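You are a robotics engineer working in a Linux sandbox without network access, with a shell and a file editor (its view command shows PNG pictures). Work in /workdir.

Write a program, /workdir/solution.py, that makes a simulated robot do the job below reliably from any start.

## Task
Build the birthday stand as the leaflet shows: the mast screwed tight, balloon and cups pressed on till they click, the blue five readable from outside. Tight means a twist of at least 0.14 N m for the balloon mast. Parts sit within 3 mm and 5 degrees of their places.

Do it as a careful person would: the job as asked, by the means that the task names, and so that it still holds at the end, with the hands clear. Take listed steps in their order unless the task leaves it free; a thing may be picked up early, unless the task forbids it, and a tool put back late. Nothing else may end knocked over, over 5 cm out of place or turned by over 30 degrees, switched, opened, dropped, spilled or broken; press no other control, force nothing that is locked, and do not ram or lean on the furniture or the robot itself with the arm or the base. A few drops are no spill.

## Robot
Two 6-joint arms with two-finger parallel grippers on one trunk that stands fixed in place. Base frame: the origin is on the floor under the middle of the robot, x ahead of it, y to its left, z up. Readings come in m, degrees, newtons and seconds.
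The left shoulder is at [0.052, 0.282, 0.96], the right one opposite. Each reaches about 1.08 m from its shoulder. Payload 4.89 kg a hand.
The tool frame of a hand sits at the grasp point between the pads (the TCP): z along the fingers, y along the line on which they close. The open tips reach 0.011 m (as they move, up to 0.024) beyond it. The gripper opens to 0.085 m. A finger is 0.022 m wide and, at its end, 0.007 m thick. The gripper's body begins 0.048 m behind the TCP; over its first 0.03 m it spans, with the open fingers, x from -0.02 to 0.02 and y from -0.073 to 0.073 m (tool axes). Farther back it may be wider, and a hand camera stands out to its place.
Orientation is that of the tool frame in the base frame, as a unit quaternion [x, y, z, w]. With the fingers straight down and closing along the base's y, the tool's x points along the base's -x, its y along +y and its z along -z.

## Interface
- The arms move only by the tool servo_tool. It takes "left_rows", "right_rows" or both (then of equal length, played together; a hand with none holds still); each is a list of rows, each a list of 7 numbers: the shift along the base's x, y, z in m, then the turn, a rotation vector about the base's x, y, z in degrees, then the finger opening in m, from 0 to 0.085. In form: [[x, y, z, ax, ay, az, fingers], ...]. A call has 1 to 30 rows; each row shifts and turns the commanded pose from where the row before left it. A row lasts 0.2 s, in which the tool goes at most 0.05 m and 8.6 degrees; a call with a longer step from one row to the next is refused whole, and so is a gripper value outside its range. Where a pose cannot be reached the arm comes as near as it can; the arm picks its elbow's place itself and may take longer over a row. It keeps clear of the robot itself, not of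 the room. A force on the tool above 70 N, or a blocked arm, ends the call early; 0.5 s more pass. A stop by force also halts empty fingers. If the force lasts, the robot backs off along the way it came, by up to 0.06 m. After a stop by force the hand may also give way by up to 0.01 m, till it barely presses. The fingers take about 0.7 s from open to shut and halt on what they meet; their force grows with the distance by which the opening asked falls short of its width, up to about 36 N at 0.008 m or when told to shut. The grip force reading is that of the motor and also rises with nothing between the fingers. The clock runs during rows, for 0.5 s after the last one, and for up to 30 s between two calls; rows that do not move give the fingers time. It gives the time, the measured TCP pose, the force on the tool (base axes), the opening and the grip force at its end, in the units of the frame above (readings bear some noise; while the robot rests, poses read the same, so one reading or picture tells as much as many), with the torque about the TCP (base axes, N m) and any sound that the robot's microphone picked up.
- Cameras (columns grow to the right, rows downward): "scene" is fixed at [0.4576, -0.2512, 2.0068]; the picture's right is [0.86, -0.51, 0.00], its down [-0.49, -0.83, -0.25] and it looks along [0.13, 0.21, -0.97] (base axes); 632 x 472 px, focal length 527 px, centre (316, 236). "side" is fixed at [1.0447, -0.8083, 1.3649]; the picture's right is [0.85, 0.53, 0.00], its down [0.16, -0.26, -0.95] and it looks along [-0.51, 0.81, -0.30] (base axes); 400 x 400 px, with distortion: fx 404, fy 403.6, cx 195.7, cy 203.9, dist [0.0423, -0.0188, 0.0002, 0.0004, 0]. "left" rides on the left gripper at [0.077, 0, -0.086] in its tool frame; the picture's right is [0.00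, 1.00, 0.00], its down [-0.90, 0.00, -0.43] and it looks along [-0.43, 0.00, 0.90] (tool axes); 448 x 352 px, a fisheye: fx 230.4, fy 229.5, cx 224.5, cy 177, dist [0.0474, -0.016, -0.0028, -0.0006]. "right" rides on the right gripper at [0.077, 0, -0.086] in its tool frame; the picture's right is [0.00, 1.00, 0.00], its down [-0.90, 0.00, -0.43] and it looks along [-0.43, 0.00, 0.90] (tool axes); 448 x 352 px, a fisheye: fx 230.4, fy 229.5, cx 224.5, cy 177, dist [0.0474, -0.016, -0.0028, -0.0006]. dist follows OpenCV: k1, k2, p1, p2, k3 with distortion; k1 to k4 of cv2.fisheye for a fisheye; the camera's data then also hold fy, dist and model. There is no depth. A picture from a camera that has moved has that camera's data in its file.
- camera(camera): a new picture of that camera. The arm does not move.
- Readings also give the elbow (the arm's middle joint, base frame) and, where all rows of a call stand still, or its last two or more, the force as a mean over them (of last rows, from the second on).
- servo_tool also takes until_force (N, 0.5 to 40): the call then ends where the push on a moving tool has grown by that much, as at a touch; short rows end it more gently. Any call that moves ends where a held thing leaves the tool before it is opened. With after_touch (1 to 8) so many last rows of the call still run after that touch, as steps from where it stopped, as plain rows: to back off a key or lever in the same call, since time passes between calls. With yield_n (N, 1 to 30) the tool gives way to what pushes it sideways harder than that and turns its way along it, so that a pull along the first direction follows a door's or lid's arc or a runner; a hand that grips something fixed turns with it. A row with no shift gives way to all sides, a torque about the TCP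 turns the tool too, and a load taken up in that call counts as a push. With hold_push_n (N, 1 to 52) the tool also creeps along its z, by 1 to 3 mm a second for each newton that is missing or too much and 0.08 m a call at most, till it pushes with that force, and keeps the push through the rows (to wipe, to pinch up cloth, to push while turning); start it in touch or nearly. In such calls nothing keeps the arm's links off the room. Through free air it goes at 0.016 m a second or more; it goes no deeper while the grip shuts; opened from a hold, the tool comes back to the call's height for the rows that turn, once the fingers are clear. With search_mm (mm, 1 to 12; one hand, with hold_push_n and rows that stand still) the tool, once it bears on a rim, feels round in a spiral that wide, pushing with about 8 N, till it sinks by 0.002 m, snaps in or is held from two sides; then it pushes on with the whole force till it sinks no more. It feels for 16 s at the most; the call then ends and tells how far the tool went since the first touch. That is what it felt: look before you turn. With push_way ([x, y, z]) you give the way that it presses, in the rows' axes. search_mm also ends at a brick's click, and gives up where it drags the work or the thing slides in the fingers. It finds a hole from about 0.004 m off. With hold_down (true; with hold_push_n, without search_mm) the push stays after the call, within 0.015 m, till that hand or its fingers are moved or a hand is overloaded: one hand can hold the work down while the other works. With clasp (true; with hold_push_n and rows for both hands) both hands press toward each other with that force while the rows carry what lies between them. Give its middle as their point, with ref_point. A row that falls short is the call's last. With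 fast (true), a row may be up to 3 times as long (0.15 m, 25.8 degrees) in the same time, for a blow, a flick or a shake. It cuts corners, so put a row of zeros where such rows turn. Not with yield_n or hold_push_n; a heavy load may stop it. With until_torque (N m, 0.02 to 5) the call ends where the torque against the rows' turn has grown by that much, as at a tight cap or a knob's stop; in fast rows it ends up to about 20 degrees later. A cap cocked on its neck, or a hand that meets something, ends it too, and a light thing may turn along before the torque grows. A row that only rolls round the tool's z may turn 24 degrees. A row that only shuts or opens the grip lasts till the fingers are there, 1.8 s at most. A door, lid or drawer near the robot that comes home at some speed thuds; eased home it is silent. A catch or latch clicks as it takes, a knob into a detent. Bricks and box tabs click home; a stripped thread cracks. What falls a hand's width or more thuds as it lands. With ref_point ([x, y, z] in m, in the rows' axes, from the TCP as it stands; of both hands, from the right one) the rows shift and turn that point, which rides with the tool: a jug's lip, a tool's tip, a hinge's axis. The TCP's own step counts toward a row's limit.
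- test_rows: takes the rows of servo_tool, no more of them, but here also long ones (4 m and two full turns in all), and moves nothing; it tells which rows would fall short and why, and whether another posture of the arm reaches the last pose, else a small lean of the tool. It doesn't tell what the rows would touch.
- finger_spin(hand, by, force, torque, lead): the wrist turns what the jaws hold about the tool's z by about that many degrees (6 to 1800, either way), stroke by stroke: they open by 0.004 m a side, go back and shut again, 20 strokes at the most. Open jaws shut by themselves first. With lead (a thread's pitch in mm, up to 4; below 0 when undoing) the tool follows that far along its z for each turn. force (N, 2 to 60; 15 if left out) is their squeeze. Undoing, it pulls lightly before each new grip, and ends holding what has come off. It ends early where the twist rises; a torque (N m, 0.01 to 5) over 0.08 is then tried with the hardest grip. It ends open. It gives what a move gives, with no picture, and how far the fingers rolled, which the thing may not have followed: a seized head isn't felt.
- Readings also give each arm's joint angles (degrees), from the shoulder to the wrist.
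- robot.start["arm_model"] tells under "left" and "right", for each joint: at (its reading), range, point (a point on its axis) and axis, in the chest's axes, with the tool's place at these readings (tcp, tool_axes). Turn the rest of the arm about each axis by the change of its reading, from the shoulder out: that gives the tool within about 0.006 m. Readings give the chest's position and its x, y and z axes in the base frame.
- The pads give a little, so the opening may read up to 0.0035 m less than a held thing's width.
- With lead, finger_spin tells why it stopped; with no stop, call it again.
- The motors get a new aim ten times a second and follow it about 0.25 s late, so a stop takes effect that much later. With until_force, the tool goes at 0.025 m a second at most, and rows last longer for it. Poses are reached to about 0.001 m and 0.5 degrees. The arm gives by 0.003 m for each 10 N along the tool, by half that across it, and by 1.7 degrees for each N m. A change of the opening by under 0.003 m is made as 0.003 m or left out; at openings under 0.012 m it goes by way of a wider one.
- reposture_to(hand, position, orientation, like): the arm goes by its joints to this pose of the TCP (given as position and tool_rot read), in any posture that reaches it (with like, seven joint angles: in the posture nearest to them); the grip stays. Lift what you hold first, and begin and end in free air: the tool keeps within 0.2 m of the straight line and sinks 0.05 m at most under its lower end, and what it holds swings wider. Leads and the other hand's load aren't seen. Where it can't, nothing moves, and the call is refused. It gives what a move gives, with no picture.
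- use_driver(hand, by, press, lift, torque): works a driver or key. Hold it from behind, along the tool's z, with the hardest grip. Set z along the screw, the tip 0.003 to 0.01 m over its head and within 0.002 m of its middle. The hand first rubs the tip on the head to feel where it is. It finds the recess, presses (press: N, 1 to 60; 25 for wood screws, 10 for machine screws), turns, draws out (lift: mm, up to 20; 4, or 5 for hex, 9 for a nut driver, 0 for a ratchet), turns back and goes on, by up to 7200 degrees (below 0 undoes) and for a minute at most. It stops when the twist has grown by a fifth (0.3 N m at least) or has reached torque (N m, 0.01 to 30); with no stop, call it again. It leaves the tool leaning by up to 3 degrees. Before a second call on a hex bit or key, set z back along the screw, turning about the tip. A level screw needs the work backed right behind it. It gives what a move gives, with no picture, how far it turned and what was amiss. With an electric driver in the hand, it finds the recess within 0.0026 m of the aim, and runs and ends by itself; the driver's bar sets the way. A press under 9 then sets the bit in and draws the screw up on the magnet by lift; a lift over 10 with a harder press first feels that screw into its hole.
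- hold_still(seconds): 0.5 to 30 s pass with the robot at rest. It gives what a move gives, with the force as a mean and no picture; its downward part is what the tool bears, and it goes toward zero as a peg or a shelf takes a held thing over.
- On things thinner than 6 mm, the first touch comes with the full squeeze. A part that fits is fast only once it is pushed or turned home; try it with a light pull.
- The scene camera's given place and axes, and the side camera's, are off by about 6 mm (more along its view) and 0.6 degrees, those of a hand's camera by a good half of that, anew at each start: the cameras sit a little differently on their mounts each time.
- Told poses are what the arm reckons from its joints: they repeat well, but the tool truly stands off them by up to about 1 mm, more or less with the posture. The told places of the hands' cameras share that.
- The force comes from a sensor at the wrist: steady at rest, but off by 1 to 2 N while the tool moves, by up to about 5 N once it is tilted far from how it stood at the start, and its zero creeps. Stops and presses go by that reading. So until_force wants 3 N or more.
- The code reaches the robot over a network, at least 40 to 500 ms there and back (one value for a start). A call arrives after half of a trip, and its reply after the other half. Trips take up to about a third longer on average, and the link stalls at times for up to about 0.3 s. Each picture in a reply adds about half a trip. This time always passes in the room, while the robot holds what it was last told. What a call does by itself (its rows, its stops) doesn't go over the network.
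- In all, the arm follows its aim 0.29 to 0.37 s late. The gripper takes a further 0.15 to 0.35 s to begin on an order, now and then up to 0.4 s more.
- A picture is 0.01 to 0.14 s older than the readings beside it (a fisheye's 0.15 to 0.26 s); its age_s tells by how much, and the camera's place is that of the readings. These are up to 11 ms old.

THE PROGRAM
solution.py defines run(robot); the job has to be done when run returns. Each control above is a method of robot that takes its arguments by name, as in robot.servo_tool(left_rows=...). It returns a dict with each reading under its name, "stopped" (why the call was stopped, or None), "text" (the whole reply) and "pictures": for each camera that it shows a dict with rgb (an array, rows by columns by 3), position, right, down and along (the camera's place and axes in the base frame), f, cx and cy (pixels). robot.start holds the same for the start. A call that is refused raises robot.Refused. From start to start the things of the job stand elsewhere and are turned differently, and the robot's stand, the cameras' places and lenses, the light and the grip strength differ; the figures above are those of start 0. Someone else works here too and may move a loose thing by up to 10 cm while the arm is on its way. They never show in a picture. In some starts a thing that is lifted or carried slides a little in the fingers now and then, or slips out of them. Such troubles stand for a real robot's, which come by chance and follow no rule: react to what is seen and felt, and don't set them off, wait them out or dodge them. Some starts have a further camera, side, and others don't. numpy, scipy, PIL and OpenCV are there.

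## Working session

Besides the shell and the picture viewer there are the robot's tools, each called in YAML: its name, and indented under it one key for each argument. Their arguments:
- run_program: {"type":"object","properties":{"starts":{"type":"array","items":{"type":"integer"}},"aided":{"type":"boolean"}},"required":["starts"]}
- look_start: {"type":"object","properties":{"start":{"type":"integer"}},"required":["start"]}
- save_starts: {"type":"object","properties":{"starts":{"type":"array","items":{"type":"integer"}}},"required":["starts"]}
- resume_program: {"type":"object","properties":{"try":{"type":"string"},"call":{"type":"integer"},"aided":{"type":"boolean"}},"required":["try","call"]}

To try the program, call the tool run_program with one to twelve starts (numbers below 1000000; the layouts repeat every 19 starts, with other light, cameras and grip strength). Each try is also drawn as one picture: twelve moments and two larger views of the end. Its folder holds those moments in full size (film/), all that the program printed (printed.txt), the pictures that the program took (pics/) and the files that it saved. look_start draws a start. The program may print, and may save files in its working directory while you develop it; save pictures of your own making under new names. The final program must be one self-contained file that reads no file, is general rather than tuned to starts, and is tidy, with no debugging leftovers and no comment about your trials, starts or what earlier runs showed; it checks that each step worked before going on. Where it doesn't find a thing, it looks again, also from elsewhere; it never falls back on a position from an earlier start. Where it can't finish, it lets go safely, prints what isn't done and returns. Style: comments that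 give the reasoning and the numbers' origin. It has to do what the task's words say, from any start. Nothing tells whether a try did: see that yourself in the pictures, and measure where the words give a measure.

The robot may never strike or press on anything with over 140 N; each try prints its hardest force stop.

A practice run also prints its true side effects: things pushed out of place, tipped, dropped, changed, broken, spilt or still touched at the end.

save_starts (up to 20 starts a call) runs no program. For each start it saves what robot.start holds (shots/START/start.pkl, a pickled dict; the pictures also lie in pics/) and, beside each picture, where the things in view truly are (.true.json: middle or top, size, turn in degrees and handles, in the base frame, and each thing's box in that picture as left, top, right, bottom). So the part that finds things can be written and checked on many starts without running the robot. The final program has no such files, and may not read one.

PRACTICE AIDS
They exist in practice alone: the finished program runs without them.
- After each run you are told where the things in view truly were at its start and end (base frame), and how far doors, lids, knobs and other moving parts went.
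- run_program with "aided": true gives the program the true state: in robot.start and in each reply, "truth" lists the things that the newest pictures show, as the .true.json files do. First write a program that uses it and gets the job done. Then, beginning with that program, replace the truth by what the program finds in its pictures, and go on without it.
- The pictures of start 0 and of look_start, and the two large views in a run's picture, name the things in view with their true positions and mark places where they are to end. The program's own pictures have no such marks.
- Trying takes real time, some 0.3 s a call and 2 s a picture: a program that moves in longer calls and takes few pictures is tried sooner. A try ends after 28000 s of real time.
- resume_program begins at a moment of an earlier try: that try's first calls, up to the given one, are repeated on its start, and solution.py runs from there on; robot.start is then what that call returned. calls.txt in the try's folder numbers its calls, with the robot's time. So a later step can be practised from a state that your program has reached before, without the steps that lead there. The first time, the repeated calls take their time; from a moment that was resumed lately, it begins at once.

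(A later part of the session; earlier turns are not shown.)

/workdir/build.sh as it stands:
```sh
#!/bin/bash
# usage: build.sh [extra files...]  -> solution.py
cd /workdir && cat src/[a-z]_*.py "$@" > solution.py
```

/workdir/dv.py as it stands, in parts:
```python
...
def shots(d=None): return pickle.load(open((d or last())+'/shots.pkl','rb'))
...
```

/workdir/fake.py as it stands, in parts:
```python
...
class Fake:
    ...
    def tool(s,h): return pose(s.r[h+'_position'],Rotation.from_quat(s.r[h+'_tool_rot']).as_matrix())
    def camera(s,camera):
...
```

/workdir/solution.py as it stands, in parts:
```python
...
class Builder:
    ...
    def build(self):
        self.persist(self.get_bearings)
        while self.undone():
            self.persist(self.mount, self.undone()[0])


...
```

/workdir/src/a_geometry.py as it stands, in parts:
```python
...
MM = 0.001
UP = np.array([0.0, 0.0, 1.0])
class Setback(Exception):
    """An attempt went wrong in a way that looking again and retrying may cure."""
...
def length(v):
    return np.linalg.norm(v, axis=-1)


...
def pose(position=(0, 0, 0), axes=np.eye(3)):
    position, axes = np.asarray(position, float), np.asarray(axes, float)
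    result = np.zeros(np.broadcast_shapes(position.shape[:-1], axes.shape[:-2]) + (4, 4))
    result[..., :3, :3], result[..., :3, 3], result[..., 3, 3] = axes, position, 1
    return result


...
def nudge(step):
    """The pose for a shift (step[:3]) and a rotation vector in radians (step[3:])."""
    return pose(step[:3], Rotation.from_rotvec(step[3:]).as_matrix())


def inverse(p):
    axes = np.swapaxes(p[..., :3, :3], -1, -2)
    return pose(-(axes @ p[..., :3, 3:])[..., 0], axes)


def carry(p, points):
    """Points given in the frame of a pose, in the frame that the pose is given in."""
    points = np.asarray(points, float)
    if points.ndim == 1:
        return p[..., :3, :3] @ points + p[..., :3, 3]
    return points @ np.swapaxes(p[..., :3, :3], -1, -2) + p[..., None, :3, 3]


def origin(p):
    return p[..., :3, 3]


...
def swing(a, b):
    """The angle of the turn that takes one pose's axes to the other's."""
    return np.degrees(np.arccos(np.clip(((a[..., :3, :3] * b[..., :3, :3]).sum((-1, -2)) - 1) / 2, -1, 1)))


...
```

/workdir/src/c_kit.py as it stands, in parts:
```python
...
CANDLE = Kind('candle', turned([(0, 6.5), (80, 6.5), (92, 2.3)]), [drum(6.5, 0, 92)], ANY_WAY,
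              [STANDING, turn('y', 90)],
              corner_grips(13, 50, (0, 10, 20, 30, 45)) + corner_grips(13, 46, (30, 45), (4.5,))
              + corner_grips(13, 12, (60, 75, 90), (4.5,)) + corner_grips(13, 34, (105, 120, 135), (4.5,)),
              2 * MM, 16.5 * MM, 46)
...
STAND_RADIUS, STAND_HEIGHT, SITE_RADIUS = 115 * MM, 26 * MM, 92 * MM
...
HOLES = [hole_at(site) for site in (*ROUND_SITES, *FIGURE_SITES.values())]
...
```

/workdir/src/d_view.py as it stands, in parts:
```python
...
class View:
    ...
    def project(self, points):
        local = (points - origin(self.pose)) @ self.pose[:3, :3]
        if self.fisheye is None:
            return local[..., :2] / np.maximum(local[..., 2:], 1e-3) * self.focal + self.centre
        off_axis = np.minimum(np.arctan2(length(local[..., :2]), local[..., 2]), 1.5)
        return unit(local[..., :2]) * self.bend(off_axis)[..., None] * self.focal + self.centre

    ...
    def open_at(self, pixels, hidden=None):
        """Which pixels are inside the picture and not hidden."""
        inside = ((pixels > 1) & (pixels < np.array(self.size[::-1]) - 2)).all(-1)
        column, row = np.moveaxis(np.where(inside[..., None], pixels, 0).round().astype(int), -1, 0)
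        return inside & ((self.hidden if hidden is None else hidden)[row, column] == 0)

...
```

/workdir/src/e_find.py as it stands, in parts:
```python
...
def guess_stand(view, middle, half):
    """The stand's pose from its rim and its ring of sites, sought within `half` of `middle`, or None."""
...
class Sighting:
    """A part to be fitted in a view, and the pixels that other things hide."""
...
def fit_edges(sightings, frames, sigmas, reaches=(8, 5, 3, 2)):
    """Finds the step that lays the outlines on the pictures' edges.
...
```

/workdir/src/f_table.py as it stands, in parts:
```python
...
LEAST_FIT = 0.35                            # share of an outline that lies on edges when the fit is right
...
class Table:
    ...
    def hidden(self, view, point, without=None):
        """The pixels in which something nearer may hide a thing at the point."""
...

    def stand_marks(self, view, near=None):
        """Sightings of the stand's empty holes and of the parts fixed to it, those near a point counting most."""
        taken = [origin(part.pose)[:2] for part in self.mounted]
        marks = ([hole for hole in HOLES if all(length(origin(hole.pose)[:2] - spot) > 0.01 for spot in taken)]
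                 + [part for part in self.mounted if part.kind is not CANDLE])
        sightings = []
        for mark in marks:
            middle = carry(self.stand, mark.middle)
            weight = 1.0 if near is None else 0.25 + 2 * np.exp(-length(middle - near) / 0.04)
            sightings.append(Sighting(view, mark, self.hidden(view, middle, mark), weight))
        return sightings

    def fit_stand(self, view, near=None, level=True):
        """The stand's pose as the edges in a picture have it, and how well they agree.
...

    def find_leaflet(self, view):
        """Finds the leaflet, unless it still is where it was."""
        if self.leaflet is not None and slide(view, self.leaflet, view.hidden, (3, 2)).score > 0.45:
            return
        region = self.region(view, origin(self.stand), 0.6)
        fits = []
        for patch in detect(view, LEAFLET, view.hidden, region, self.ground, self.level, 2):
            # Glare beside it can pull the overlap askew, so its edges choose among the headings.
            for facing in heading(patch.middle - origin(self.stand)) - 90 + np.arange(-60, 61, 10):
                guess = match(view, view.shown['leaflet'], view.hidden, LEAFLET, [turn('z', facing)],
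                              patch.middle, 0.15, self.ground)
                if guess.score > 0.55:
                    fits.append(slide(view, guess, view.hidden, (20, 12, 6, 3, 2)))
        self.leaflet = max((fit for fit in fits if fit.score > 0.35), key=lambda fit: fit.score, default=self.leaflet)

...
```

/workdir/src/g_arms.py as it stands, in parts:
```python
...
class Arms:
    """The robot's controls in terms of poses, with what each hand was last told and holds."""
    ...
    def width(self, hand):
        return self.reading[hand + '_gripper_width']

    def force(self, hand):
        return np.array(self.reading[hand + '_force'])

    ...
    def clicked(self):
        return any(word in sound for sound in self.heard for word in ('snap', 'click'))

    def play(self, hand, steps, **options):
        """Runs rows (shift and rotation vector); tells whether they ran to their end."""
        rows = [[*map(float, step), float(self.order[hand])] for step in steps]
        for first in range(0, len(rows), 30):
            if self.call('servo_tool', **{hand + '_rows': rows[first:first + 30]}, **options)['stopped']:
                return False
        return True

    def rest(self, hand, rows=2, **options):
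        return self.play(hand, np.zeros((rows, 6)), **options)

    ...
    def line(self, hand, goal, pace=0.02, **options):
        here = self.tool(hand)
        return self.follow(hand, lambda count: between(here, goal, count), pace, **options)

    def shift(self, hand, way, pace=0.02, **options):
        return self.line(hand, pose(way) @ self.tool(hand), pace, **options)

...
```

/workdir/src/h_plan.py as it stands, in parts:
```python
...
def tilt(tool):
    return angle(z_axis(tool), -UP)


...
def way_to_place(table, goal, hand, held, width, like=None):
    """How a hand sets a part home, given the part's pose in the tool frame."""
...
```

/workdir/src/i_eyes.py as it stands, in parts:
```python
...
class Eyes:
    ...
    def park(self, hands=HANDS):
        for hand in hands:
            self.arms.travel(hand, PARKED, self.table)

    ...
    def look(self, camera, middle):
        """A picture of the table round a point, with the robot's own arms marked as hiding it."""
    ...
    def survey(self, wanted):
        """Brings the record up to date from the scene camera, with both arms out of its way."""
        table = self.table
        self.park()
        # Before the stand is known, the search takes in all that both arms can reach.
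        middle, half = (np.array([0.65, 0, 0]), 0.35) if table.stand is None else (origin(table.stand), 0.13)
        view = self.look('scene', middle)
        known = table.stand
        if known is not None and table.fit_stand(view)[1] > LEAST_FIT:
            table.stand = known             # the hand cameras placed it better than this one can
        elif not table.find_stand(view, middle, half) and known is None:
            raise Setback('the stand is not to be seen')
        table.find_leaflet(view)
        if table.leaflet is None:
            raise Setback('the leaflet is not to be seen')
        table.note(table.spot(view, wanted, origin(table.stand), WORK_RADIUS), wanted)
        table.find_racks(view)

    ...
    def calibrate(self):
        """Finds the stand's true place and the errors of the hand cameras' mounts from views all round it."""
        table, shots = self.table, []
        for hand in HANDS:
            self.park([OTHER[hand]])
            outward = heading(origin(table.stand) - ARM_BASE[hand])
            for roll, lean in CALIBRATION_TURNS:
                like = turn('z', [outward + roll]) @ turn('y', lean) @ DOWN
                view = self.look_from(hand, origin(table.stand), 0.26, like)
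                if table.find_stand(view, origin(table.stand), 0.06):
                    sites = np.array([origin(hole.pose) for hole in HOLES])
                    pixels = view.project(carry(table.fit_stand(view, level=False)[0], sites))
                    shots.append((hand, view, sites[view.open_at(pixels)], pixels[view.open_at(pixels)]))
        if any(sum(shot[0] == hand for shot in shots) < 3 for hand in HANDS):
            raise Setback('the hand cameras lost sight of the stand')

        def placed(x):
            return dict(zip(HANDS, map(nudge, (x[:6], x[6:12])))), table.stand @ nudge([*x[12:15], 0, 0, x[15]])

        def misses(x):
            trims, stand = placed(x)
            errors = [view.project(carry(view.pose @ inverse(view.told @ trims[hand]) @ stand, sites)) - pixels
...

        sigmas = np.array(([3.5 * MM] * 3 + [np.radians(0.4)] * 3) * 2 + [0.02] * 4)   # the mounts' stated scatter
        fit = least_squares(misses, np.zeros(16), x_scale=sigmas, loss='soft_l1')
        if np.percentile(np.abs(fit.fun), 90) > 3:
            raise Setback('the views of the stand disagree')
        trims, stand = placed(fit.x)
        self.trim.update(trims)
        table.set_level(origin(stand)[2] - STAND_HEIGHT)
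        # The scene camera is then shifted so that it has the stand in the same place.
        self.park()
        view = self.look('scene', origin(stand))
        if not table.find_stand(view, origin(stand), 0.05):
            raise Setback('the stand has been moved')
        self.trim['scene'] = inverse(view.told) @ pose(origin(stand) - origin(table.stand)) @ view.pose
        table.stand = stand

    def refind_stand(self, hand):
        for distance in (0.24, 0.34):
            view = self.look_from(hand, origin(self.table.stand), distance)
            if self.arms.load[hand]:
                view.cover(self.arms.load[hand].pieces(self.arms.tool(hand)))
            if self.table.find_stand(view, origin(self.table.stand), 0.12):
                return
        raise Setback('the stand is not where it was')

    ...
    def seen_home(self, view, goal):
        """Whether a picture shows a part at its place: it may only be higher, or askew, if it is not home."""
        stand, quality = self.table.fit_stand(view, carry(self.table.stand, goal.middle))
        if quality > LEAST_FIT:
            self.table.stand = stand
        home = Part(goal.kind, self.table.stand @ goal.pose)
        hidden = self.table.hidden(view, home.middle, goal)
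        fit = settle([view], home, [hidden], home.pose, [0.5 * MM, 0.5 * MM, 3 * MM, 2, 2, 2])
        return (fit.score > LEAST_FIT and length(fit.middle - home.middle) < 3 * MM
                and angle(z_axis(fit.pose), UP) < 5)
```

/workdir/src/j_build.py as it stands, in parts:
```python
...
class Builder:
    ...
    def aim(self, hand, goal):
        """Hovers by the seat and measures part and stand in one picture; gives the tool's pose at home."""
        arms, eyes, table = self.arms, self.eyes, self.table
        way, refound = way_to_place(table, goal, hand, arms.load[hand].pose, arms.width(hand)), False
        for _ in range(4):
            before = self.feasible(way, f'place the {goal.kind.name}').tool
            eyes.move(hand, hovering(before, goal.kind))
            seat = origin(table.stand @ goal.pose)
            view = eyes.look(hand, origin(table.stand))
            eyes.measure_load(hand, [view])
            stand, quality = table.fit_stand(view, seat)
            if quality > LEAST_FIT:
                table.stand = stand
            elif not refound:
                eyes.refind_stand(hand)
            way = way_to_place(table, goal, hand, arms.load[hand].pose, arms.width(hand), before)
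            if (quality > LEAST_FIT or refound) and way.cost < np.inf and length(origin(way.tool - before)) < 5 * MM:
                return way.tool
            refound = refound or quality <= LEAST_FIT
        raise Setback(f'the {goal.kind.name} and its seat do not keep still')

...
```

```bash
cd /workdir; cat > ed.py <<'E'
import os
def sub(f,a,b):
    f=f if os.path.exists(f) else [os.path.join('/workdir/src',x) for x in sorted(os.listdir('/workdir/src')) if x.startswith(f+'_')][0]
    s=open(f).read(); assert s.count(a)==1,(f,a[:60],s.count(a)); open(f,'w').write(s.replace(a,b))
def between(f,a,b,new):
    f=f if os.path.exists(f) else [os.path.join('/workdir/src',x) for x in sorted(os.listdir('/workdir/src')) if x.startswith(f+'_')][0]
    s=open(f).read(); assert s.count(a)==1,(f,a[:60],s.count(a)); i=s.index(a); j=len(s) if b is None else s.index(b,i+1); open(f,'w').write(s[:i]+new+s[j:])
E
python3 - <<'E'
from ed import *
between('f','    def stand_marks(','    def find_leaflet','''    def fit_stand(self, view, stand, near=None, level=True):
        """Fits the stand by its empty holes and its parts, those near a point counting most.

        Gives its pose and how well the edges agree. To a camera that is not yet calibrated it need
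        not seem level, nor at its height.
        """
        taken = [origin(part.pose)[:2] for part in self.mounted]
        sightings = []
        for mark in ([hole for hole in HOLES if all(length(origin(hole.pose)[:2] - spot) > 0.01 for spot in taken)]
                     + [part for part in self.mounted if part.kind is not CANDLE]):
            middle = carry(stand, mark.middle)
            weight = 1.0 if near is None else 0.25 + 2 * np.exp(-length(middle - near) / 0.04)
            sightings.append(Sighting(view, mark, self.hidden(view, middle, mark), weight))
        free = 1e-4 if level else 1.0
        step, quality, count = fit_edges(sightings, lambda step: [stand @ nudge(step)] * len(sightings),
                                         np.array([5, 5, 10 * free, 30 * free, 30 * free, 35]) * 1e-3, (6, 4, 2, 2))
        return stand @ nudge(step), quality if count > 25 else 0.0

    def track_stand(self, view, near=None):
        """Corrects the stand's pose if the picture shows it about where it was; tells whether it does."""
        stand, quality = self.fit_stand(view, self.stand, near)
        if quality > LEAST_FIT:
            self.stand = stand
        return quality > LEAST_FIT

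    def find_stand(self, view, middle, half, heights=(0,)):
        """The stand's pose, sought afresh within `half` of a point and at these offsets in height, or None."""
        guesses = [guess_stand(view, np.r_[middle[:2], self.level + STAND_HEIGHT + h], half) for h in heights]
        fits = [self.fit_stand(view, guess, level=len(heights) == 1) for guess in guesses if guess is not None]
        stand, quality = max(fits, key=lambda fit: fit[1], default=(None, 0.0))
        return stand if quality > LEAST_FIT else None

''')
between('i','        known = table.stand\n','        table.find_leaflet','''        # The hand cameras place the stand better than this one, so it is only sought when it has moved.
        if table.stand is None or table.fit_stand(view, table.stand)[1] < LEAST_FIT:
            stand = table.find_stand(view, middle, half)
            if stand is not None:
                table.stand = stand
            elif table.stand is None:
                raise Setback('the stand is not to be seen')
''')
between('i','                if table.find_stand(view, origin(table.stand), 0.06):','        if any(sum(','''                stand = table.find_stand(view, origin(table.stand), 0.06, np.arange(-24, 25, 8) * MM)
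                if stand is not None:
                    sites = np.array([origin(hole.pose) for hole in HOLES])
                    pixels = view.project(carry(stand, sites))
                    shots.append((hand, view, sites[view.open_at(pixels)], pixels[view.open_at(pixels)]))
''')
between('i','        # The scene camera is then shifted','    def refind_stand','''        table.stand = stand
        # The scene camera is then shifted so that it has the stand in the same place.
        self.park()
        view = self.look('scene', origin(stand))
        from_afar = table.find_stand(view, origin(stand), 0.04)
        if from_afar is None:
            raise Setback('the stand has been moved')
        self.trim['scene'] = inverse(view.told) @ pose(origin(stand - from_afar)) @ view.pose

''')
sub('i','''            if self.table.find_stand(view, origin(self.table.stand), 0.12):
                return
''','''            stand = self.table.find_stand(view, origin(self.table.stand), 0.12)
            if stand is not None:
                self.table.stand = stand
                return
''')
sub('i','''        stand, quality = self.table.fit_stand(view, carry(self.table.stand, goal.middle))
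        if quality > LEAST_FIT:
            self.table.stand = stand
''','''        self.table.track_stand(view, carry(self.table.stand, goal.middle))
''')
between('j','            stand, quality = table.fit_stand(view, seat)',"        raise Setback(f'the {goal.kind.name} and its seat",'''            trusted = table.track_stand(view, seat) or refound
            if not trusted:
                eyes.refind_stand(hand)
                refound = True
            way = way_to_place(table, goal, hand, arms.load[hand].pose, arms.width(hand), before)
            if trusted and way.cost < np.inf and length(origin(way.tool - before)) < 5 * MM:
                return way.tool
''')
E
./build.sh exp/dbg.py; timeout 550 python3 fake.py 2 2>&1 | grep -v '^   #' | cut -c1-200 | head -40
```

```text
#3 t5 survey mas89 bal91 cup89 cup89 cup89 cup88 cup88 sta87 hea89 fiv87 can86 can84 can83 can83 2 
calibrated 0.9700254753394097  {'scene': array([ 0.,  0., -0.]), 'left': array([ 0. ,  0.1, -0.1]), 'right': array([ 0. ,  0.1, -0.1])}
#31 t49 survey mas90 bal92 cup90 cup90 cup90 cup89 cup89 sta89 hea88 fiv89 can86 can85 can84 can84 2 
 #35 confirm mast 0.93 
 #40 locate 1.00 
 #53 in right moved [-0.2  0.  -0.2] 0.3 
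 #64 in left moved [0.1 0.  0.6] 0.3 
 #64 aimed tilt 0 
 #72 seen_home True  
MOUNTED mast True True 0.0003409346967784277
#74 t115 survey bal92 cup90 cup90 cup90 cup89 cup89 sta90 hea89 fiv89 can86 can85 can84 can84 2 
 #78 confirm balloon 0.96 
 #83 locate 1.00 
 #92 in right moved [-0.5 -0.   0.2] 1.1 
 #92 aimed tilt 44 
 #100 seen_home True  
MOUNTED balloon True True 0.0001837919237801522
#108 t166 survey cup90 cup90 cup90 cup89 cup89 sta90 hea89 fiv89 can86 can85 can84 can84 2 
 #112 confirm cup 0.96 
 #117 locate 1.00 
 #126 in right moved [-0.9  0.   0.9] 0.4 
 #126 aimed tilt 0 
 #134 seen_home True  
MOUNTED cup True True 0.0010217277222575039
#136 t205 survey cup90 cup90 cup89 cup89 sta90 hea89 fiv89 can86 can85 can84 can84 2 
 #141 confirm cup 0.96 
 #146 locate 1.00 
 #156 in left moved [-0.9  0.   0.9] 0.5 
 #156 aimed tilt 1 
 #164 seen_home True  
MOUNTED cup True True 0.001032669398833841
#166 t250 survey cup90 cup89 cup89 sta90 hea89 fiv89 can86 can85 can84 can84 2 
 #170 confirm cup 0.96 
 #175 locate 0.99 
 #184 in left moved [-0.9  0.   1. ] 0.5 
 #184 aimed tilt 0 
 #192 seen_home True  
MOUNTED cup True True 0.0010416139357245502
#194 t289 survey cup89 cup89 sta90 hea89 fiv89 can86 can85 can84 can84 2 
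 #198 confirm cup 0.96 
```

```bash
cd /workdir; timeout 550 python3 fake.py 4 2>&1 | grep -v '^   #' | grep -v '^ #\|survey' | cut -c1-200 | tail -22
```

```text
calibrated 0.9700343875281532  {'scene': array([ 0.1,  0.1, -0. ]), 'left': array([ 0.1,  0.1, -0.1]), 'right': array([-0. ,  0. , -0.1])}
Trying again: the mast is not as expected in the fingers.
Trying again: the mast is not as expected in the fingers.
Trying again: the mast is not as expected in the fingers.
Trying again: the mast is not as expected in the fingers.
Trying again: the mast is not as expected in the fingers.
Trying again: the mast is not as expected in the fingers.
Trying again: the mast is not as expected in the fingers.
Trying again: the mast is not as expected in the fingers.
Giving up: too many attempts have failed.
Not done: ['mast', 'balloon', 'cup', 'cup', 'cup', 'cup', 'cup', 'star', 'heart', 'five', 'candle', 'candle', 'candle', 'candle', 'candle']
real 15
```

run_program:
  starts: [0]
  aided: true

```text
start 0: the program ran to its end; ended at 554 s after 253 calls; force stops 0; side effects: none; picture: runs/014_start0/film.png
truly, at the start (base frame, m): birthday stand middle [0.69, 0.016, 0.989], turned 43.0 degrees; birthday candle middle [0.391, 0.056, 1.021], turned -45.0 degrees; birthday candle middle [0.431, 0.095, 1.021], turned -45.0 degrees; birthday candle middle [0.47, 0.135, 1.021], turned -45.0 degrees; birthday candle middle [0.51, 0.175, 1.021], turned -45.0 degrees; birthday candle middle [0.549, 0.214, 1.021], turned -45.0 degrees; wooden five middle [0.533, -0.152, 1.004], turned -55.0 degrees; wooden heart middle [0.727, -0.214, 1.003], turned -45.0 degrees; wooden star middle [0.762, -0.178, 1.004], turned -45.0 degrees; candle cup middle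 [0.501, -0.013, 0.985], turned 125.0 degrees; candle cup middle [0.571, 0.289, 0.985], turned 2.0 degrees; candle cup middle [0.375, 0.134, 0.985], turned 155.0 degrees; candle cup middle [0.349, 0.015, 0.985], turned 149.0 degrees; candle cup middle [0.485, -0.093, 0.985], turned -36.0 degrees; balloon mast middle [0.873, -0.215, 0.982], turned -50.0 degrees; wooden balloon middle [0.865, -0.052, 0.989], turned -43.0 degrees
truly, at the end (base frame, m): birthday stand middle [0.69, 0.016, 0.989], turned 43.0 degrees; birthday candle middle [0.391, 0.056, 1.021], turned -45.0 degrees; birthday candle middle [0.431, 0.095, 1.021], turned -45.0 degrees; birthday candle middle [0.47, 0.135, 1.021], turned -45.0 degrees; birthday candle middle [0.51, 0.175, 1.021], turned -45.0 degrees; birthday candle middle [0.549, 0.214, 1.021], turned -45.0 degrees; wooden five middle [0.533, -0.152, 1.004], turned -55.0 degrees; wooden heart middle [0.727, -0.214, 1.003], turned -45.0 degrees; wooden star middle [0.762, -0.178, 1.004], turned -45.0 degrees; candle cup middle [0.501, -0.013, 0.985], turned 125.0 degrees; candle cup middle [0.571, 0.289, 0.985], turned 2.0 degrees; candle cup middle [0.375, 0.134, 0.985], turned 155.0 degrees; candle cup middle [0.735, 0.096, 1.002], turned 124.0 degrees; candle cup middle [0.485, -0.093, 0.985], turned -36.0 degrees; balloon mast middle [0.69, 0.016, 1.052], turned 83.0 degrees; wooden balloon middle [0.69, 0.016, 1.123], turned 69.0 degrees
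5, 0.8] w0.0189  the force on the tool changed by as much as was asked; the c 
   #183 t374 l {'hold_push_n': 8, 'search_mm': 4} p[0.7348 0.0967 1.0306] F[-1.5, -1.3, 1.1] w0.0189  it sank and bears again, or is held from two sides; the comm 
   #184 t375 l {'hold_push_n': 24} p[0.7354 0.0972 1.0284] F[-2.1, -0.2, 19.0] w0.0184   
 #188 seen_home True err [ 2.1  0.8 -5.1] tilt 0.0/5 yaw 150/124.0 stand [1.4 1. ] -0.8
   #193 t391 l {'until_force': 4} p[0.7374 0.0971 1.0421] F[-0.5, 0.3, 1.7] w0.0  the force on the tool changed by as much as was asked; the c 
   #194 t392 l {'hold_push_n': 28} p[0.7376 0.0968 1.041 ] F[0.1, 1.0, 24.1] w0.0   
MOUNTED cup False True 0.004984305261827693
Trying again: the cup is not home.
#198 t398 survey cup90 cup88 cup86 cup84 cup82 sta59 hea82 fiv79 can79 can78 can75 can74 can67 2 stand [1.4 1. ] -0.8
 #203 confirm cup 0.84 err [ 0.5 10.   8.9] tilt 0.0/5 yaw 0/124.0
Trying again: no clear way to take the cup.
#206 t422 survey cup90 cup88 cup86 cup83 cup83 sta58 hea82 fiv81 can80 can75 can75 can73 can67 2 stand [1.4 1. ] -0.8
 #211 confirm cup 0.84 err [0.5 9.7 8.9] tilt 0.0/5 yaw -0/124.0
Trying again: no clear way to take the cup.
#214 t444 survey cup90 cup88 cup88 cup83 cup83 sta59 hea82 fiv81 can79 can79 can75 can75 can69 2 stand [1.4 1. ] -0.8
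 #219 confirm cup 0.85 err [0.7 9.6 8.9] tilt 0.0/5 yaw -2/124.0
Trying again: no clear way to take the cup.
#222 t467 survey cup90 cup88 cup88 cup86 cup83 sta58 hea82 fiv81 can80 can79 can74 can74 can70 2 stand [1.4 1. ] -0.8
 #227 confirm cup 0.84 err [0.7 9.8 8.9] tilt 0.0/5 yaw 1/124.0
Trying again: no clear way to take the cup.
#230 t490 survey cup90 cup89 cup88 cup84 cup82 sta58 hea82 fiv78 can79 can78 can73 can73 can66 2 stand [1.4 1. ] -0.8
 #235 confirm cup 0.84 err [ 0.5 10.3  8.9] tilt 0.0/5 yaw -2/124.0
Trying again: no clear way to take the cup.
#238 t512 survey cup90 cup88 cup87 cup85 cup82 sta58 hea82 fiv81 can80 can79 can74 can74 can69 2 stand [1.4 1. ] -0.8
 #243 confirm cup 0.83 err [ 0.6 10.1  8.9] tilt 0.0/5 yaw -1/124.0
Trying again: no clear way to take the cup.
#246 t533 survey cup90 cup88 cup88 cup85 cup83 sta58 hea81 fiv78 can80 can78 can75 can73 can70 2 stand [1.4 1. ] -0.8
 #251 confirm cup 0.85 err [ 0.5 10.1  8.9] tilt 0.0/5 yaw -1/124.0
Trying again: no clear way to take the cup.
Giving up: too many attempts have failed.
Not done: ['cup', 'cup', 'cup', 'cup', 'cup', 'star', 'heart', 'five', 'candle', 'candle', 'candle', 'candle', 'candle']
real 343
```

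```bash
cd /workdir; head -60 runs/014_start0/printed.txt | sed 's/the force on the tool changed.*/TOUCH/; s/it sank and.*/SANK/' | cut -c1-170
```

```text
#3 t4 survey mas86 bal94 cup90 cup90 cup88 cup85 cup84 hea85 fiv79 can80 can78 can78 can75 can74 2 stand [-2.3  5.9] -0.3
calibrated 0.9696274651535746 stand [-0.1  1. ] 0.1 {'scene': array([ 4.9, -0.2,  0.1]), 'left': array([ 1.8,  1.5, -0.1]), 'right': array([ 2.9,  0.3, -4.6])}
#35 t63 survey mas86 bal95 cup93 cup88 cup87 cup84 cup82 sta59 hea81 fiv76 can81 can79 can75 can75 can71 2 stand [-0.1  1. ] 0.1
 #40 confirm mast 0.57 err [3.2 1.5 0.1] tilt 97.0/97 yaw 74/-50.0
 #45 locate 0.75 err [-0.3  0.8  0.2] tilt 96.7/97 yaw 87/-50.0
   #48 t88 r {'until_force': 6} p[ 0.8764 -0.2041  0.9989] F[0.5, -1.3, 0.4] w0.0336   
Trying again: the mast is not as expected in the fingers.
Trying again: the mast is not as expected in the fingers.
Trying again: the mast is not as expected in the fingers.
Trying again: the mast is not as expected in the fingers.
Trying again: the mast is not as expected in the fingers.
Trying again: the mast is not as expected in the fingers.
 #106 in right moved [-0.2  1.3 -1.2] 1.5 err [ 1.3 -1.5 -0.7] tilt 50.0/51 yaw 120/-77.0
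   #109 t152 l {'until_force': 6} p[0.6664 0.0617 1.1187] F[0.9, 1.4, -1.5] w0.0299   
 #117 in left moved [-0.2  0.1  0. ] 0.2 err [ 0.2  2.1 -0.9] tilt 0.4/1 yaw -107/62.0
 #117 aimed tilt 1 stand [0.7 1.7] 0.2
   #120 t177 l {'until_force': 4} p[0.6912 0.0181 1.097 ] F[-0.3, 0.2, 0.3] w0.0136  TOUCH
   #121 t238 l {'hand': 'left', 'by': 1620, 'force': 15, 'torque': 0.2, 'lead': 1.25} p[0.6912 0.0176 1.0944] F[-0.3, 0.4, -0.1] w0.0212   980.0
   #122 t261 l {'hand': 'left', 'by': 360, 'force': 15, 'torque': 0.18, 'lead': 1.25} p[0.6908 0.0171 1.0945] F[0.0, 0.3, 0.1] w0.0212  the twist at the wrist rose to the
 #126 seen_home False err [ 0.2  1.7 -0.4] tilt 0.0/0 yaw 43/82.0 stand [0.2 1.7] 0.1
MOUNTED mast True False 0.0030101460216327425
#129 t271 survey bal96 cup93 cup88 cup87 cup84 cup82 sta57 hea83 fiv79 can78 can75 can75 can74 can72 2 stand [0.2 1.7] 0.1
 #134 confirm balloon 0.91 err [-2.6  0.4  1.2] tilt 79.0/79 yaw -131/-43.0
 #139 locate 0.94 err [-1.7 -0.1  0.1] tilt 79.6/79 yaw -125/-43.0
   #142 t296 r {'until_force': 6} p[ 0.8553 -0.0601  1.0003] F[0.0, -0.4, -1.3] w0.0612   
 #148 in right moved [-3.   0.3 -0.9] 1.8 err [-2.9  1.8 -0. ] tilt 1.3/1 yaw -31/55.0
 #148 aimed tilt 46 stand [-0.6  0.2] 0.1
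   #151 t310 r {'until_force': 4} p[0.6826 0.0188 1.1501] F[0.6, -0.9, -0.5] w0.0407  TOUCH
   #152 t315 r {'hold_push_n': 8, 'search_mm': 4} p[0.6807 0.0201 1.1379] F[2.6, -1.4, -0.1] w0.0407 snap SANK
 #156 seen_home True err [ 0.8 -0.8 -0.4] tilt 0.0/0 yaw 43/68.0 stand [ 0.8 -0.8] 0.1
MOUNTED balloon True True 0.001050967813522652
#159 t325 survey cup91 cup89 cup88 cup83 cup82 sta58 hea82 fiv81 can79 can76 can75 can75 can70 2 stand [ 0.8 -0.8] 0.1
 #164 confirm cup 0.81 err [-0.7 -0.6 -0.1] tilt 0.0/0 yaw -2/149.0
 #169 locate 0.72 err [-0.9 -0.2  1.6] tilt 0.3/0 yaw -4/149.0
   #172 t349 l {'until_force': 6} p[0.348  0.0146 1.0135] F[0.0, 0.3, 0.7] w0.0396   
 #179 in left moved [ 1.2  0.  -1.8] 0.8 err [-0.2  0.6 -0.9] tilt 1.0/1 yaw 16/124.0
 #179 aimed tilt 1 stand [1.1 0.3] 0.1
   #182 t365 l {'until_force': 4} p[0.7349 0.0972 1.0362] F[-0.3, 0.5, 0.8] w0.0189  TOUCH
   #183 t374 l {'hold_push_n': 8, 'search_mm': 4} p[0.7348 0.0967 1.0306] F[-1.5, -1.3, 1.1] w0.0189  SANK
   #184 t375 l {'hold_push_n': 24} p[0.7354 0.0972 1.0284] F[-2.1, -0.2, 19.0] w0.0184   
 #188 seen_home True err [ 2.1  0.8 -5.1] tilt 0.0/5 yaw 150/124.0 stand [1.4 1. ] -0.8
   #193 t391 l {'until_force': 4} p[0.7374 0.0971 1.0421] F[-0.5, 0.3, 1.7] w0.0  TOUCH
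   #194 t392 l {'hold_push_n': 28} p[0.7376 0.0968 1.041 ] F[0.1, 1.0, 24.1] w0.0   
MOUNTED cup False True 0.004984305261827693
Trying again: the cup is not home.
#198 t398 survey cup90 cup88 cup86 cup84 cup82 sta59 hea82 fiv79 can79 can78 can75 can74 can67 2 stand [1.4 1. ] -0.8
 #203 confirm cup 0.84 err [ 0.5 10.   8.9] tilt 0.0/5 yaw 0/124.0
Trying again: no clear way to take the cup.
#206 t422 survey cup90 cup88 cup86 cup83 cup83 sta58 hea82 fiv81 can80 can75 can75 can73 can67 2 stand [1.4 1. ] -0.8
 #211 confirm cup 0.84 err [0.5 9.7 8.9] tilt 0.0/5 yaw -0/124.0
Trying again: no clear way to take the cup.
#214 t444 survey cup90 cup88 cup88 cup83 cup83 sta59 hea82 fiv81 can79 can79 can75 can75 can69 2 stand [1.4 1. ] -0.8
 #219 confirm cup 0.85 err [0.7 9.6 8.9] tilt 0.0/5 yaw -2/124.0
Trying again: no clear way to take the cup.
#222 t467 survey cup90 cup88 cup88 cup86 cup83 sta58 hea82 fiv81 can80 can79 can74 can74 can70 2 stand [1.4 1. ] -0.8
 #227 confirm cup 0.84 err [0.7 9.8 8.9] tilt 0.0/5 yaw 1/124.0
Trying again: no clear way to take the cup.
#230 t490 survey cup90 cup89 cup88 cup84 cup82 sta58 hea82 fiv78 can79 can78 can73 can73 can66 2 stand [1.4 1. ] -0.8
 #235 confirm cup 0.84 err [ 0.5 10.3  8.9] tilt 0.0/5 yaw -2/124.0
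Trying again: no clear way to take the cup.
```

View /workdir/runs/014_start0/film.png

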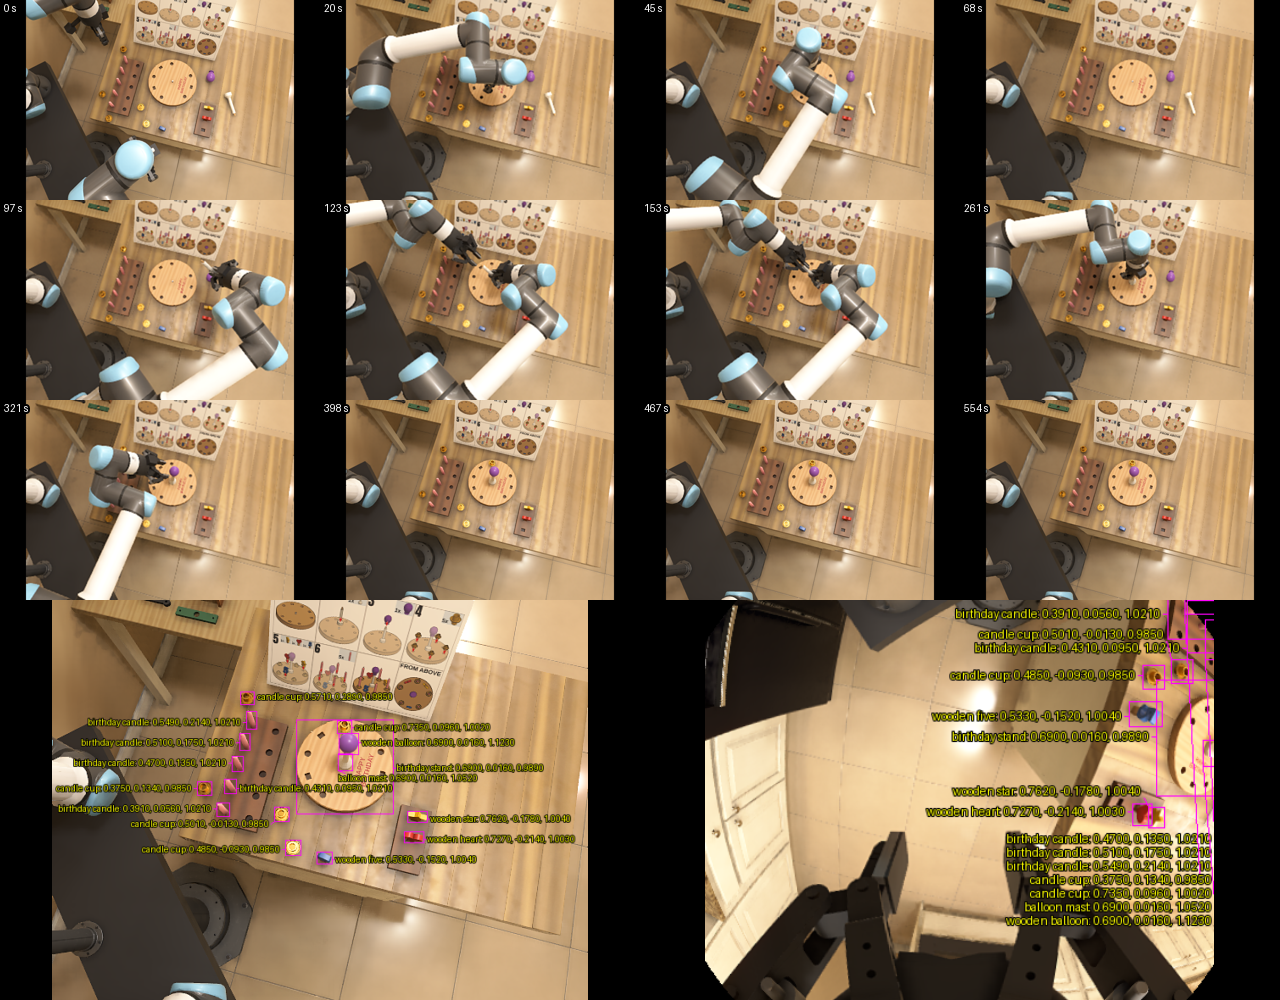

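```bash
cd /workdir; sed -n 180,186p runs/014_start0/calls.txt | cut -c1-200; cat > exp/x0.py <<'E'

def tr(robot, name, cam, near=None):
    T=[t for t in robot.camera(camera=cam)['truth'] if name in t['name']]
    if near is not None: T=[min(T,key=lambda t:length(np.array(t['centre'])-near))]
    return [(t['centre'],t['yaw'],t['tilt']) for t in T]
def sh(tag,a,h):
    r=a.reading; print(tag,r[h+'_position'],'F',r[h+'_force'],'T',r[h+'_wrist_torque'],'w',r[h+'_gripper_width'],r.get('heard',''),(r['stopped'] or '')[-70:])
E
cat > exp/e9.py <<'E'
def run(robot):
    a=Arms(robot); h='left'; a.order[h]=0; sh('start',a,h); p=origin(a.tool(h)); print(tr(robot,'cup',h,p), tilt(a.tool(h)))
    for i in range(24):
        a.play(h,[[0,0,-0.001,0,0,0],[0]*6,[0]*6]); sh(i,a,h)
        if i%4==3: print(tr(robot,'cup',h,p))
        if a.force(h)[2]>38 or a.clicked(): break
    print(tr(robot,'cup',h,p))
E
./build.sh exp/x0.py exp/e9.py
```

```text
180 362.5 s servo_tool
181 363.6 s servo_tool
182 365.4 s servo_tool
183 373.9 s servo_tool
184 375.2 s servo_tool
185 376.9 s servo_tool
186 378.6 s servo_tool
```

resume_program:
  try: "runs/014_start0"
  call: 183
  aided: true

```text
start 0: the program ran to its end; ended at 393 s after 19 calls; force stops 0; side effects: bd cup3 is still touched; picture: runs/015_start0/film.png
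truly, at the start (base frame, m): birthday stand middle [0.69, 0.016, 0.989], turned 43.0 degrees; birthday candle middle [0.391, 0.056, 1.021], turned -45.0 degrees; birthday candle middle [0.431, 0.095, 1.021], turned -45.0 degrees; birthday candle middle [0.47, 0.135, 1.021], turned -45.0 degrees; birthday candle middle [0.51, 0.175, 1.021], turned -45.0 degrees; birthday candle middle [0.549, 0.214, 1.021], turned -45.0 degrees; wooden five middle [0.533, -0.152, 1.004], turned -55.0 degrees; wooden heart middle [0.727, -0.214, 1.003], turned -45.0 degrees; wooden star middle [0.762, -0.178, 1.004], turned -45.0 degrees; candle cup middle [0.501, -0.013, 0.985], turned 125.0 degrees; candle cup middle [0.571, 0.289, 0.985], turned 2.0 degrees; candle cup middle [0.375, 0.134, 0.985], turned 155.0 degrees; candle cup middle [0.349, 0.015, 0.985], turned 149.0 degrees; candle cup middle [0.485, -0.093, 0.985], turned -36.0 degrees; balloon mast middle [0.873, -0.215, 0.982], turned -50.0 degrees; wooden balloon middle [0.865, -0.052, 0.989], turned -43.0 degrees
truly, at the end (base frame, m): birthday stand middle [0.69, 0.016, 0.989], turned 43.0 degrees; birthday candle middle [0.391, 0.056, 1.021], turned -45.0 degrees; birthday candle middle [0.431, 0.095, 1.021], turned -45.0 degrees; birthday candle middle [0.47, 0.135, 1.021], turned -45.0 degrees; birthday candle middle [0.51, 0.175, 1.021], turned -45.0 degrees; birthday candle middle [0.549, 0.214, 1.021], turned -45.0 degrees; wooden five middle [0.533, -0.152, 1.004], turned -55.0 degrees; wooden heart middle [0.727, -0.214, 1.003], turned -45.0 degrees; wooden star middle [0.762, -0.178, 1.004], turned -45.0 degrees; candle cup middle [0.501, -0.013, 0.985], turned 125.0 degrees; candle cup middle [0.571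, 0.289, 0.985], turned 2.0 degrees; candle cup middle [0.375, 0.134, 0.985], turned 155.0 degrees; candle cup middle [0.735, 0.096, 0.998], turned 124.0 degrees; candle cup middle [0.485, -0.093, 0.985], turned -36.0 degrees; balloon mast middle [0.69, 0.016, 1.052], turned 82.0 degrees; wooden balloon middle [0.69, 0.016, 1.123], turned 68.0 degrees
start [0.7348, 0.0968, 1.0304] F [-1.5, -1.3, 1.1] T [-0.13, 0.11, 0.01] w 0.0189   or is held from two sides; the commanded pose is now the measured one
[([0.735, 0.096, 1.003], 124.0, 3)] 0.6685484582455983
0 [0.7348, 0.0968, 1.0305] F [-1.3, -1.9, 2.6] T [-0.11, 0.08, -0.01] w 0.0189  
1 [0.7349, 0.0968, 1.0304] F [-3.6, -0.3, 5.0] T [-0.1, 0.17, 0.0] w 0.0189  
2 [0.7348, 0.0969, 1.0304] F [-2.2, -1.2, 6.3] T [-0.15, 0.07, -0.01] w 0.0189  
3 [0.7349, 0.0968, 1.0301] F [-4.0, -0.3, 8.2] T [-0.08, 0.17, 0.01] w 0.0189  
[([0.735, 0.096, 1.003], 124.0, 3)]
4 [0.7351, 0.0968, 1.0296] F [-2.6, -1.0, 9.4] T [-0.13, 0.1, 0.0] w 0.0189  
5 [0.7355, 0.0968, 1.0292] F [-4.2, 0.4, 11.4] T [-0.11, 0.14, 0.02] w 0.0184  
6 [0.7355, 0.0969, 1.0291] F [-2.8, -0.8, 12.1] T [-0.13, 0.11, 0.03] w 0.0184  
7 [0.7353, 0.0968, 1.029] F [-1.9, 0.6, 13.4] T [-0.07, 0.07, 0.02] w 0.0184  
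[([0.735, 0.096, 1.002], 124.0, 4)]
8 [0.7354, 0.0968, 1.0288] F [-1.4, 0.8, 15.0] T [-0.07, 0.12, 0.02] w 0.0184  
9 [0.7355, 0.0968, 1.0286] F [-1.5, 1.0, 16.7] T [-0.09, 0.12, 0.02] w 0.0184  
10 [0.7356, 0.0969, 1.0285] F [-2.0, 0.9, 17.0] T [-0.05, 0.08, 0.03] w 0.0184  
11 [0.7357, 0.097, 1.0283] F [-2.0, 0.9, 18.6] T [-0.05, 0.07, 0.03] w 0.0184  
[([0.736, 0.096, 1.001], 124.0, 5)]
12 [0.7358, 0.097, 1.028] F [-1.9, 0.9, 20.2] T [-0.03, 0.08, 0.03] w 0.0184  
13 [0.7349, 0.0967, 1.0242] F [-5.1, 0.5, 16.7] T [-0.04, 0.04, 0.04] w 0.0184 snap 
[([0.735, 0.096, 0.998], 124.0, 2)]
```

```bash
cd /workdir; cat > exp/e9.py <<'E'
def run(robot):
    a=Arms(robot); h='left'; a.order[h]=0; sh('start',a,h); T=a.tool(h); p=origin(T); print(tr(robot,'cup',h,p))
    for off,k in (([0,0],{}),([2,0],{}),([2,0],dict(yield_n=1)),([-2,0],dict(yield_n=1)),([0,2],dict(yield_n=1)),([0,2],{}),([0,-2],{})):
        a.shift(h,0.015*UP); a.order[h]=0; a.line(h,pose([off[0]*MM,off[1]*MM,0.007])@T)
        a.shift(h,-0.02*UP,0.002,until_force=4); print(off,k,'touch',np.round(origin(a.tool(h)-T)*1000,1),end=' ')
        try: a.rest(h,5,hold_push_n=10,push_way=[0,0,-1],**k)
        except Setback as s: print(s); continue
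        print(np.round(origin(a.tool(h)-T)*1000,1),round(float(swing(a.tool(h),T)),1),a.force(h),tr(robot,'cup',h,p),tr(robot,'stand',h)[0][:2])
    a.rest(h,5,hold_push_n=32,push_way=[0,0,-1]); sh('32',a,h); print(tr(robot,'cup',h,p))
    a.rest(h,2); sh('rest',a,h)
    a.shift(h,0.012*UP,0.001,until_force=15); sh('pull',a,h); print(tr(robot,'cup',h,p),tr(robot,'stand',h))
E
./build.sh exp/x0.py exp/e9.py
```

```text
(no output)
```

resume_program:
  try: "runs/014_start0"
  call: 182
  aided: true

```text
start 0: the program ran to its end; ended at 410 s after 49 calls; force stops 0; side effects: bd cup3 is still touched; picture: runs/016_start0/film.png
truly, at the start (base frame, m): birthday stand middle [0.69, 0.016, 0.989], turned 43.0 degrees; birthday candle middle [0.391, 0.056, 1.021], turned -45.0 degrees; birthday candle middle [0.431, 0.095, 1.021], turned -45.0 degrees; birthday candle middle [0.47, 0.135, 1.021], turned -45.0 degrees; birthday candle middle [0.51, 0.175, 1.021], turned -45.0 degrees; birthday candle middle [0.549, 0.214, 1.021], turned -45.0 degrees; wooden five middle [0.533, -0.152, 1.004], turned -55.0 degrees; wooden heart middle [0.727, -0.214, 1.003], turned -45.0 degrees; wooden star middle [0.762, -0.178, 1.004], turned -45.0 degrees; candle cup middle [0.501, -0.013, 0.985], turned 125.0 degrees; candle cup middle [0.571, 0.289, 0.985], turned 2.0 degrees; candle cup middle [0.375, 0.134, 0.985], turned 155.0 degrees; candle cup middle [0.349, 0.015, 0.985], turned 149.0 degrees; candle cup middle [0.485, -0.093, 0.985], turned -36.0 degrees; balloon mast middle [0.873, -0.215, 0.982], turned -50.0 degrees; wooden balloon middle [0.865, -0.052, 0.989], turned -43.0 degrees
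truly, at the end (base frame, m): birthday stand middle [0.69, 0.016, 0.989], turned 43.0 degrees; birthday candle middle [0.391, 0.056, 1.021], turned -45.0 degrees; birthday candle middle [0.431, 0.095, 1.021], turned -45.0 degrees; birthday candle middle [0.47, 0.135, 1.021], turned -45.0 degrees; birthday candle middle [0.51, 0.175, 1.021], turned -45.0 degrees; birthday candle middle [0.549, 0.214, 1.021], turned -45.0 degrees; wooden five middle [0.533, -0.152, 1.004], turned -55.0 degrees; wooden heart middle [0.727, -0.214, 1.003], turned -45.0 degrees; wooden star middle [0.762, -0.178, 1.004], turned -45.0 degrees; candle cup middle [0.501, -0.013, 0.985], turned 125.0 degrees; candle cup middle [0.571, 0.289, 0.985], turned 2.0 degrees; candle cup middle [0.375, 0.134, 0.985], turned 155.0 degrees; candle cup middle [0.736, 0.095, 1.011], turned 124.0 degrees; candle cup middle [0.485, -0.093, 0.985], turned -36.0 degrees; balloon mast middle [0.69, 0.016, 1.052], turned 82.0 degrees; wooden balloon middle [0.69, 0.016, 1.123], turned 68.0 degrees
start [0.7347, 0.0974, 1.0362] F [-0.3, 0.5, 0.8] T [-0.07, 0.02, 0.01] w 0.0189  ommanded pose now lies on the row's line, as far along as the tool got
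[([0.735, 0.097, 1.008], 124.0, 1)]
[0, 0] {} touch [-0.1  0.1 -0.9] [-0.1 -0.1 -5.3] 0.0 [-0.5  1.   7.9] [([0.735, 0.097, 1.003], 124.0, 1)] ([0.69, 0.017, 0.989], 43.0)
[2, 0] {} touch [1.3 0.  3.4] [0.5 0.1 2.4] 0.1 [-3.6 -0.8  8.7] [([0.736, 0.097, 1.01], 124.0, 1)] ([0.69, 0.017, 0.989], 43.0)
[2, 0] {'yield_n': 1} touch [2.2 0.2 3.5] [2.1 0.2 3.3] 0.2 [-1.2  1.1  9.5] [([0.737, 0.097, 1.012], 124.0, 1)] ([0.69, 0.017, 0.989], 43.0)
[-2, 0] {'yield_n': 1} touch [-2.6  0.2  3.3] [-2.7  0.2  3.3] 0.3 [-0.5  0.8  9.8] [([0.733, 0.097, 1.011], 124.0, 1)] ([0.69, 0.017, 0.989], 43.0)
[0, 2] {'yield_n': 1} touch [-0.5  2.4  3.2] [-0.1  2.2  3.1] 0.2 [-1.6  1.1  9.3] [([0.735, 0.099, 1.011], 124.0, 1)] ([0.69, 0.017, 0.989], 43.0)
[0, 2] {} touch [-0.1  2.1  3.4] [-0.2  2.   3.3] 0.2 [-0.3  0.1 10.2] [([0.735, 0.099, 1.011], 124.0, 1)] ([0.69, 0.017, 0.989], 43.0)
[0, -2] {} touch [ 0.5 -2.3  3.4] [ 0.4 -2.2  3.3] 0.4 [-0.5  0.7  9.4] [([0.736, 0.095, 1.011], 124.0, 1)] ([0.69, 0.017, 0.989], 43.0)
32 [0.7351, 0.0954, 1.0365] F [-2.4, 2.0, 30.1] T [-0.14, 0.03, 0.01] w 0.0184  
[([0.736, 0.095, 1.011], 124.0, 1)]
rest [0.7353, 0.0953, 1.0365] F [-1.8, 2.0, 30.3] T [-0.13, 0.04, 0.02] w 0.0184  
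pull [0.7353, 0.0952, 1.0367] F [0.5, 0.0, 1.7] T [-0.07, -0.04, 0.02] w 0.0184  ommanded pose now lies on the row's line, as far along as the tool got
[([0.736, 0.095, 1.011], 124.0, 1)] [([0.69, 0.016, 0.989], 43.0, 0)]
```

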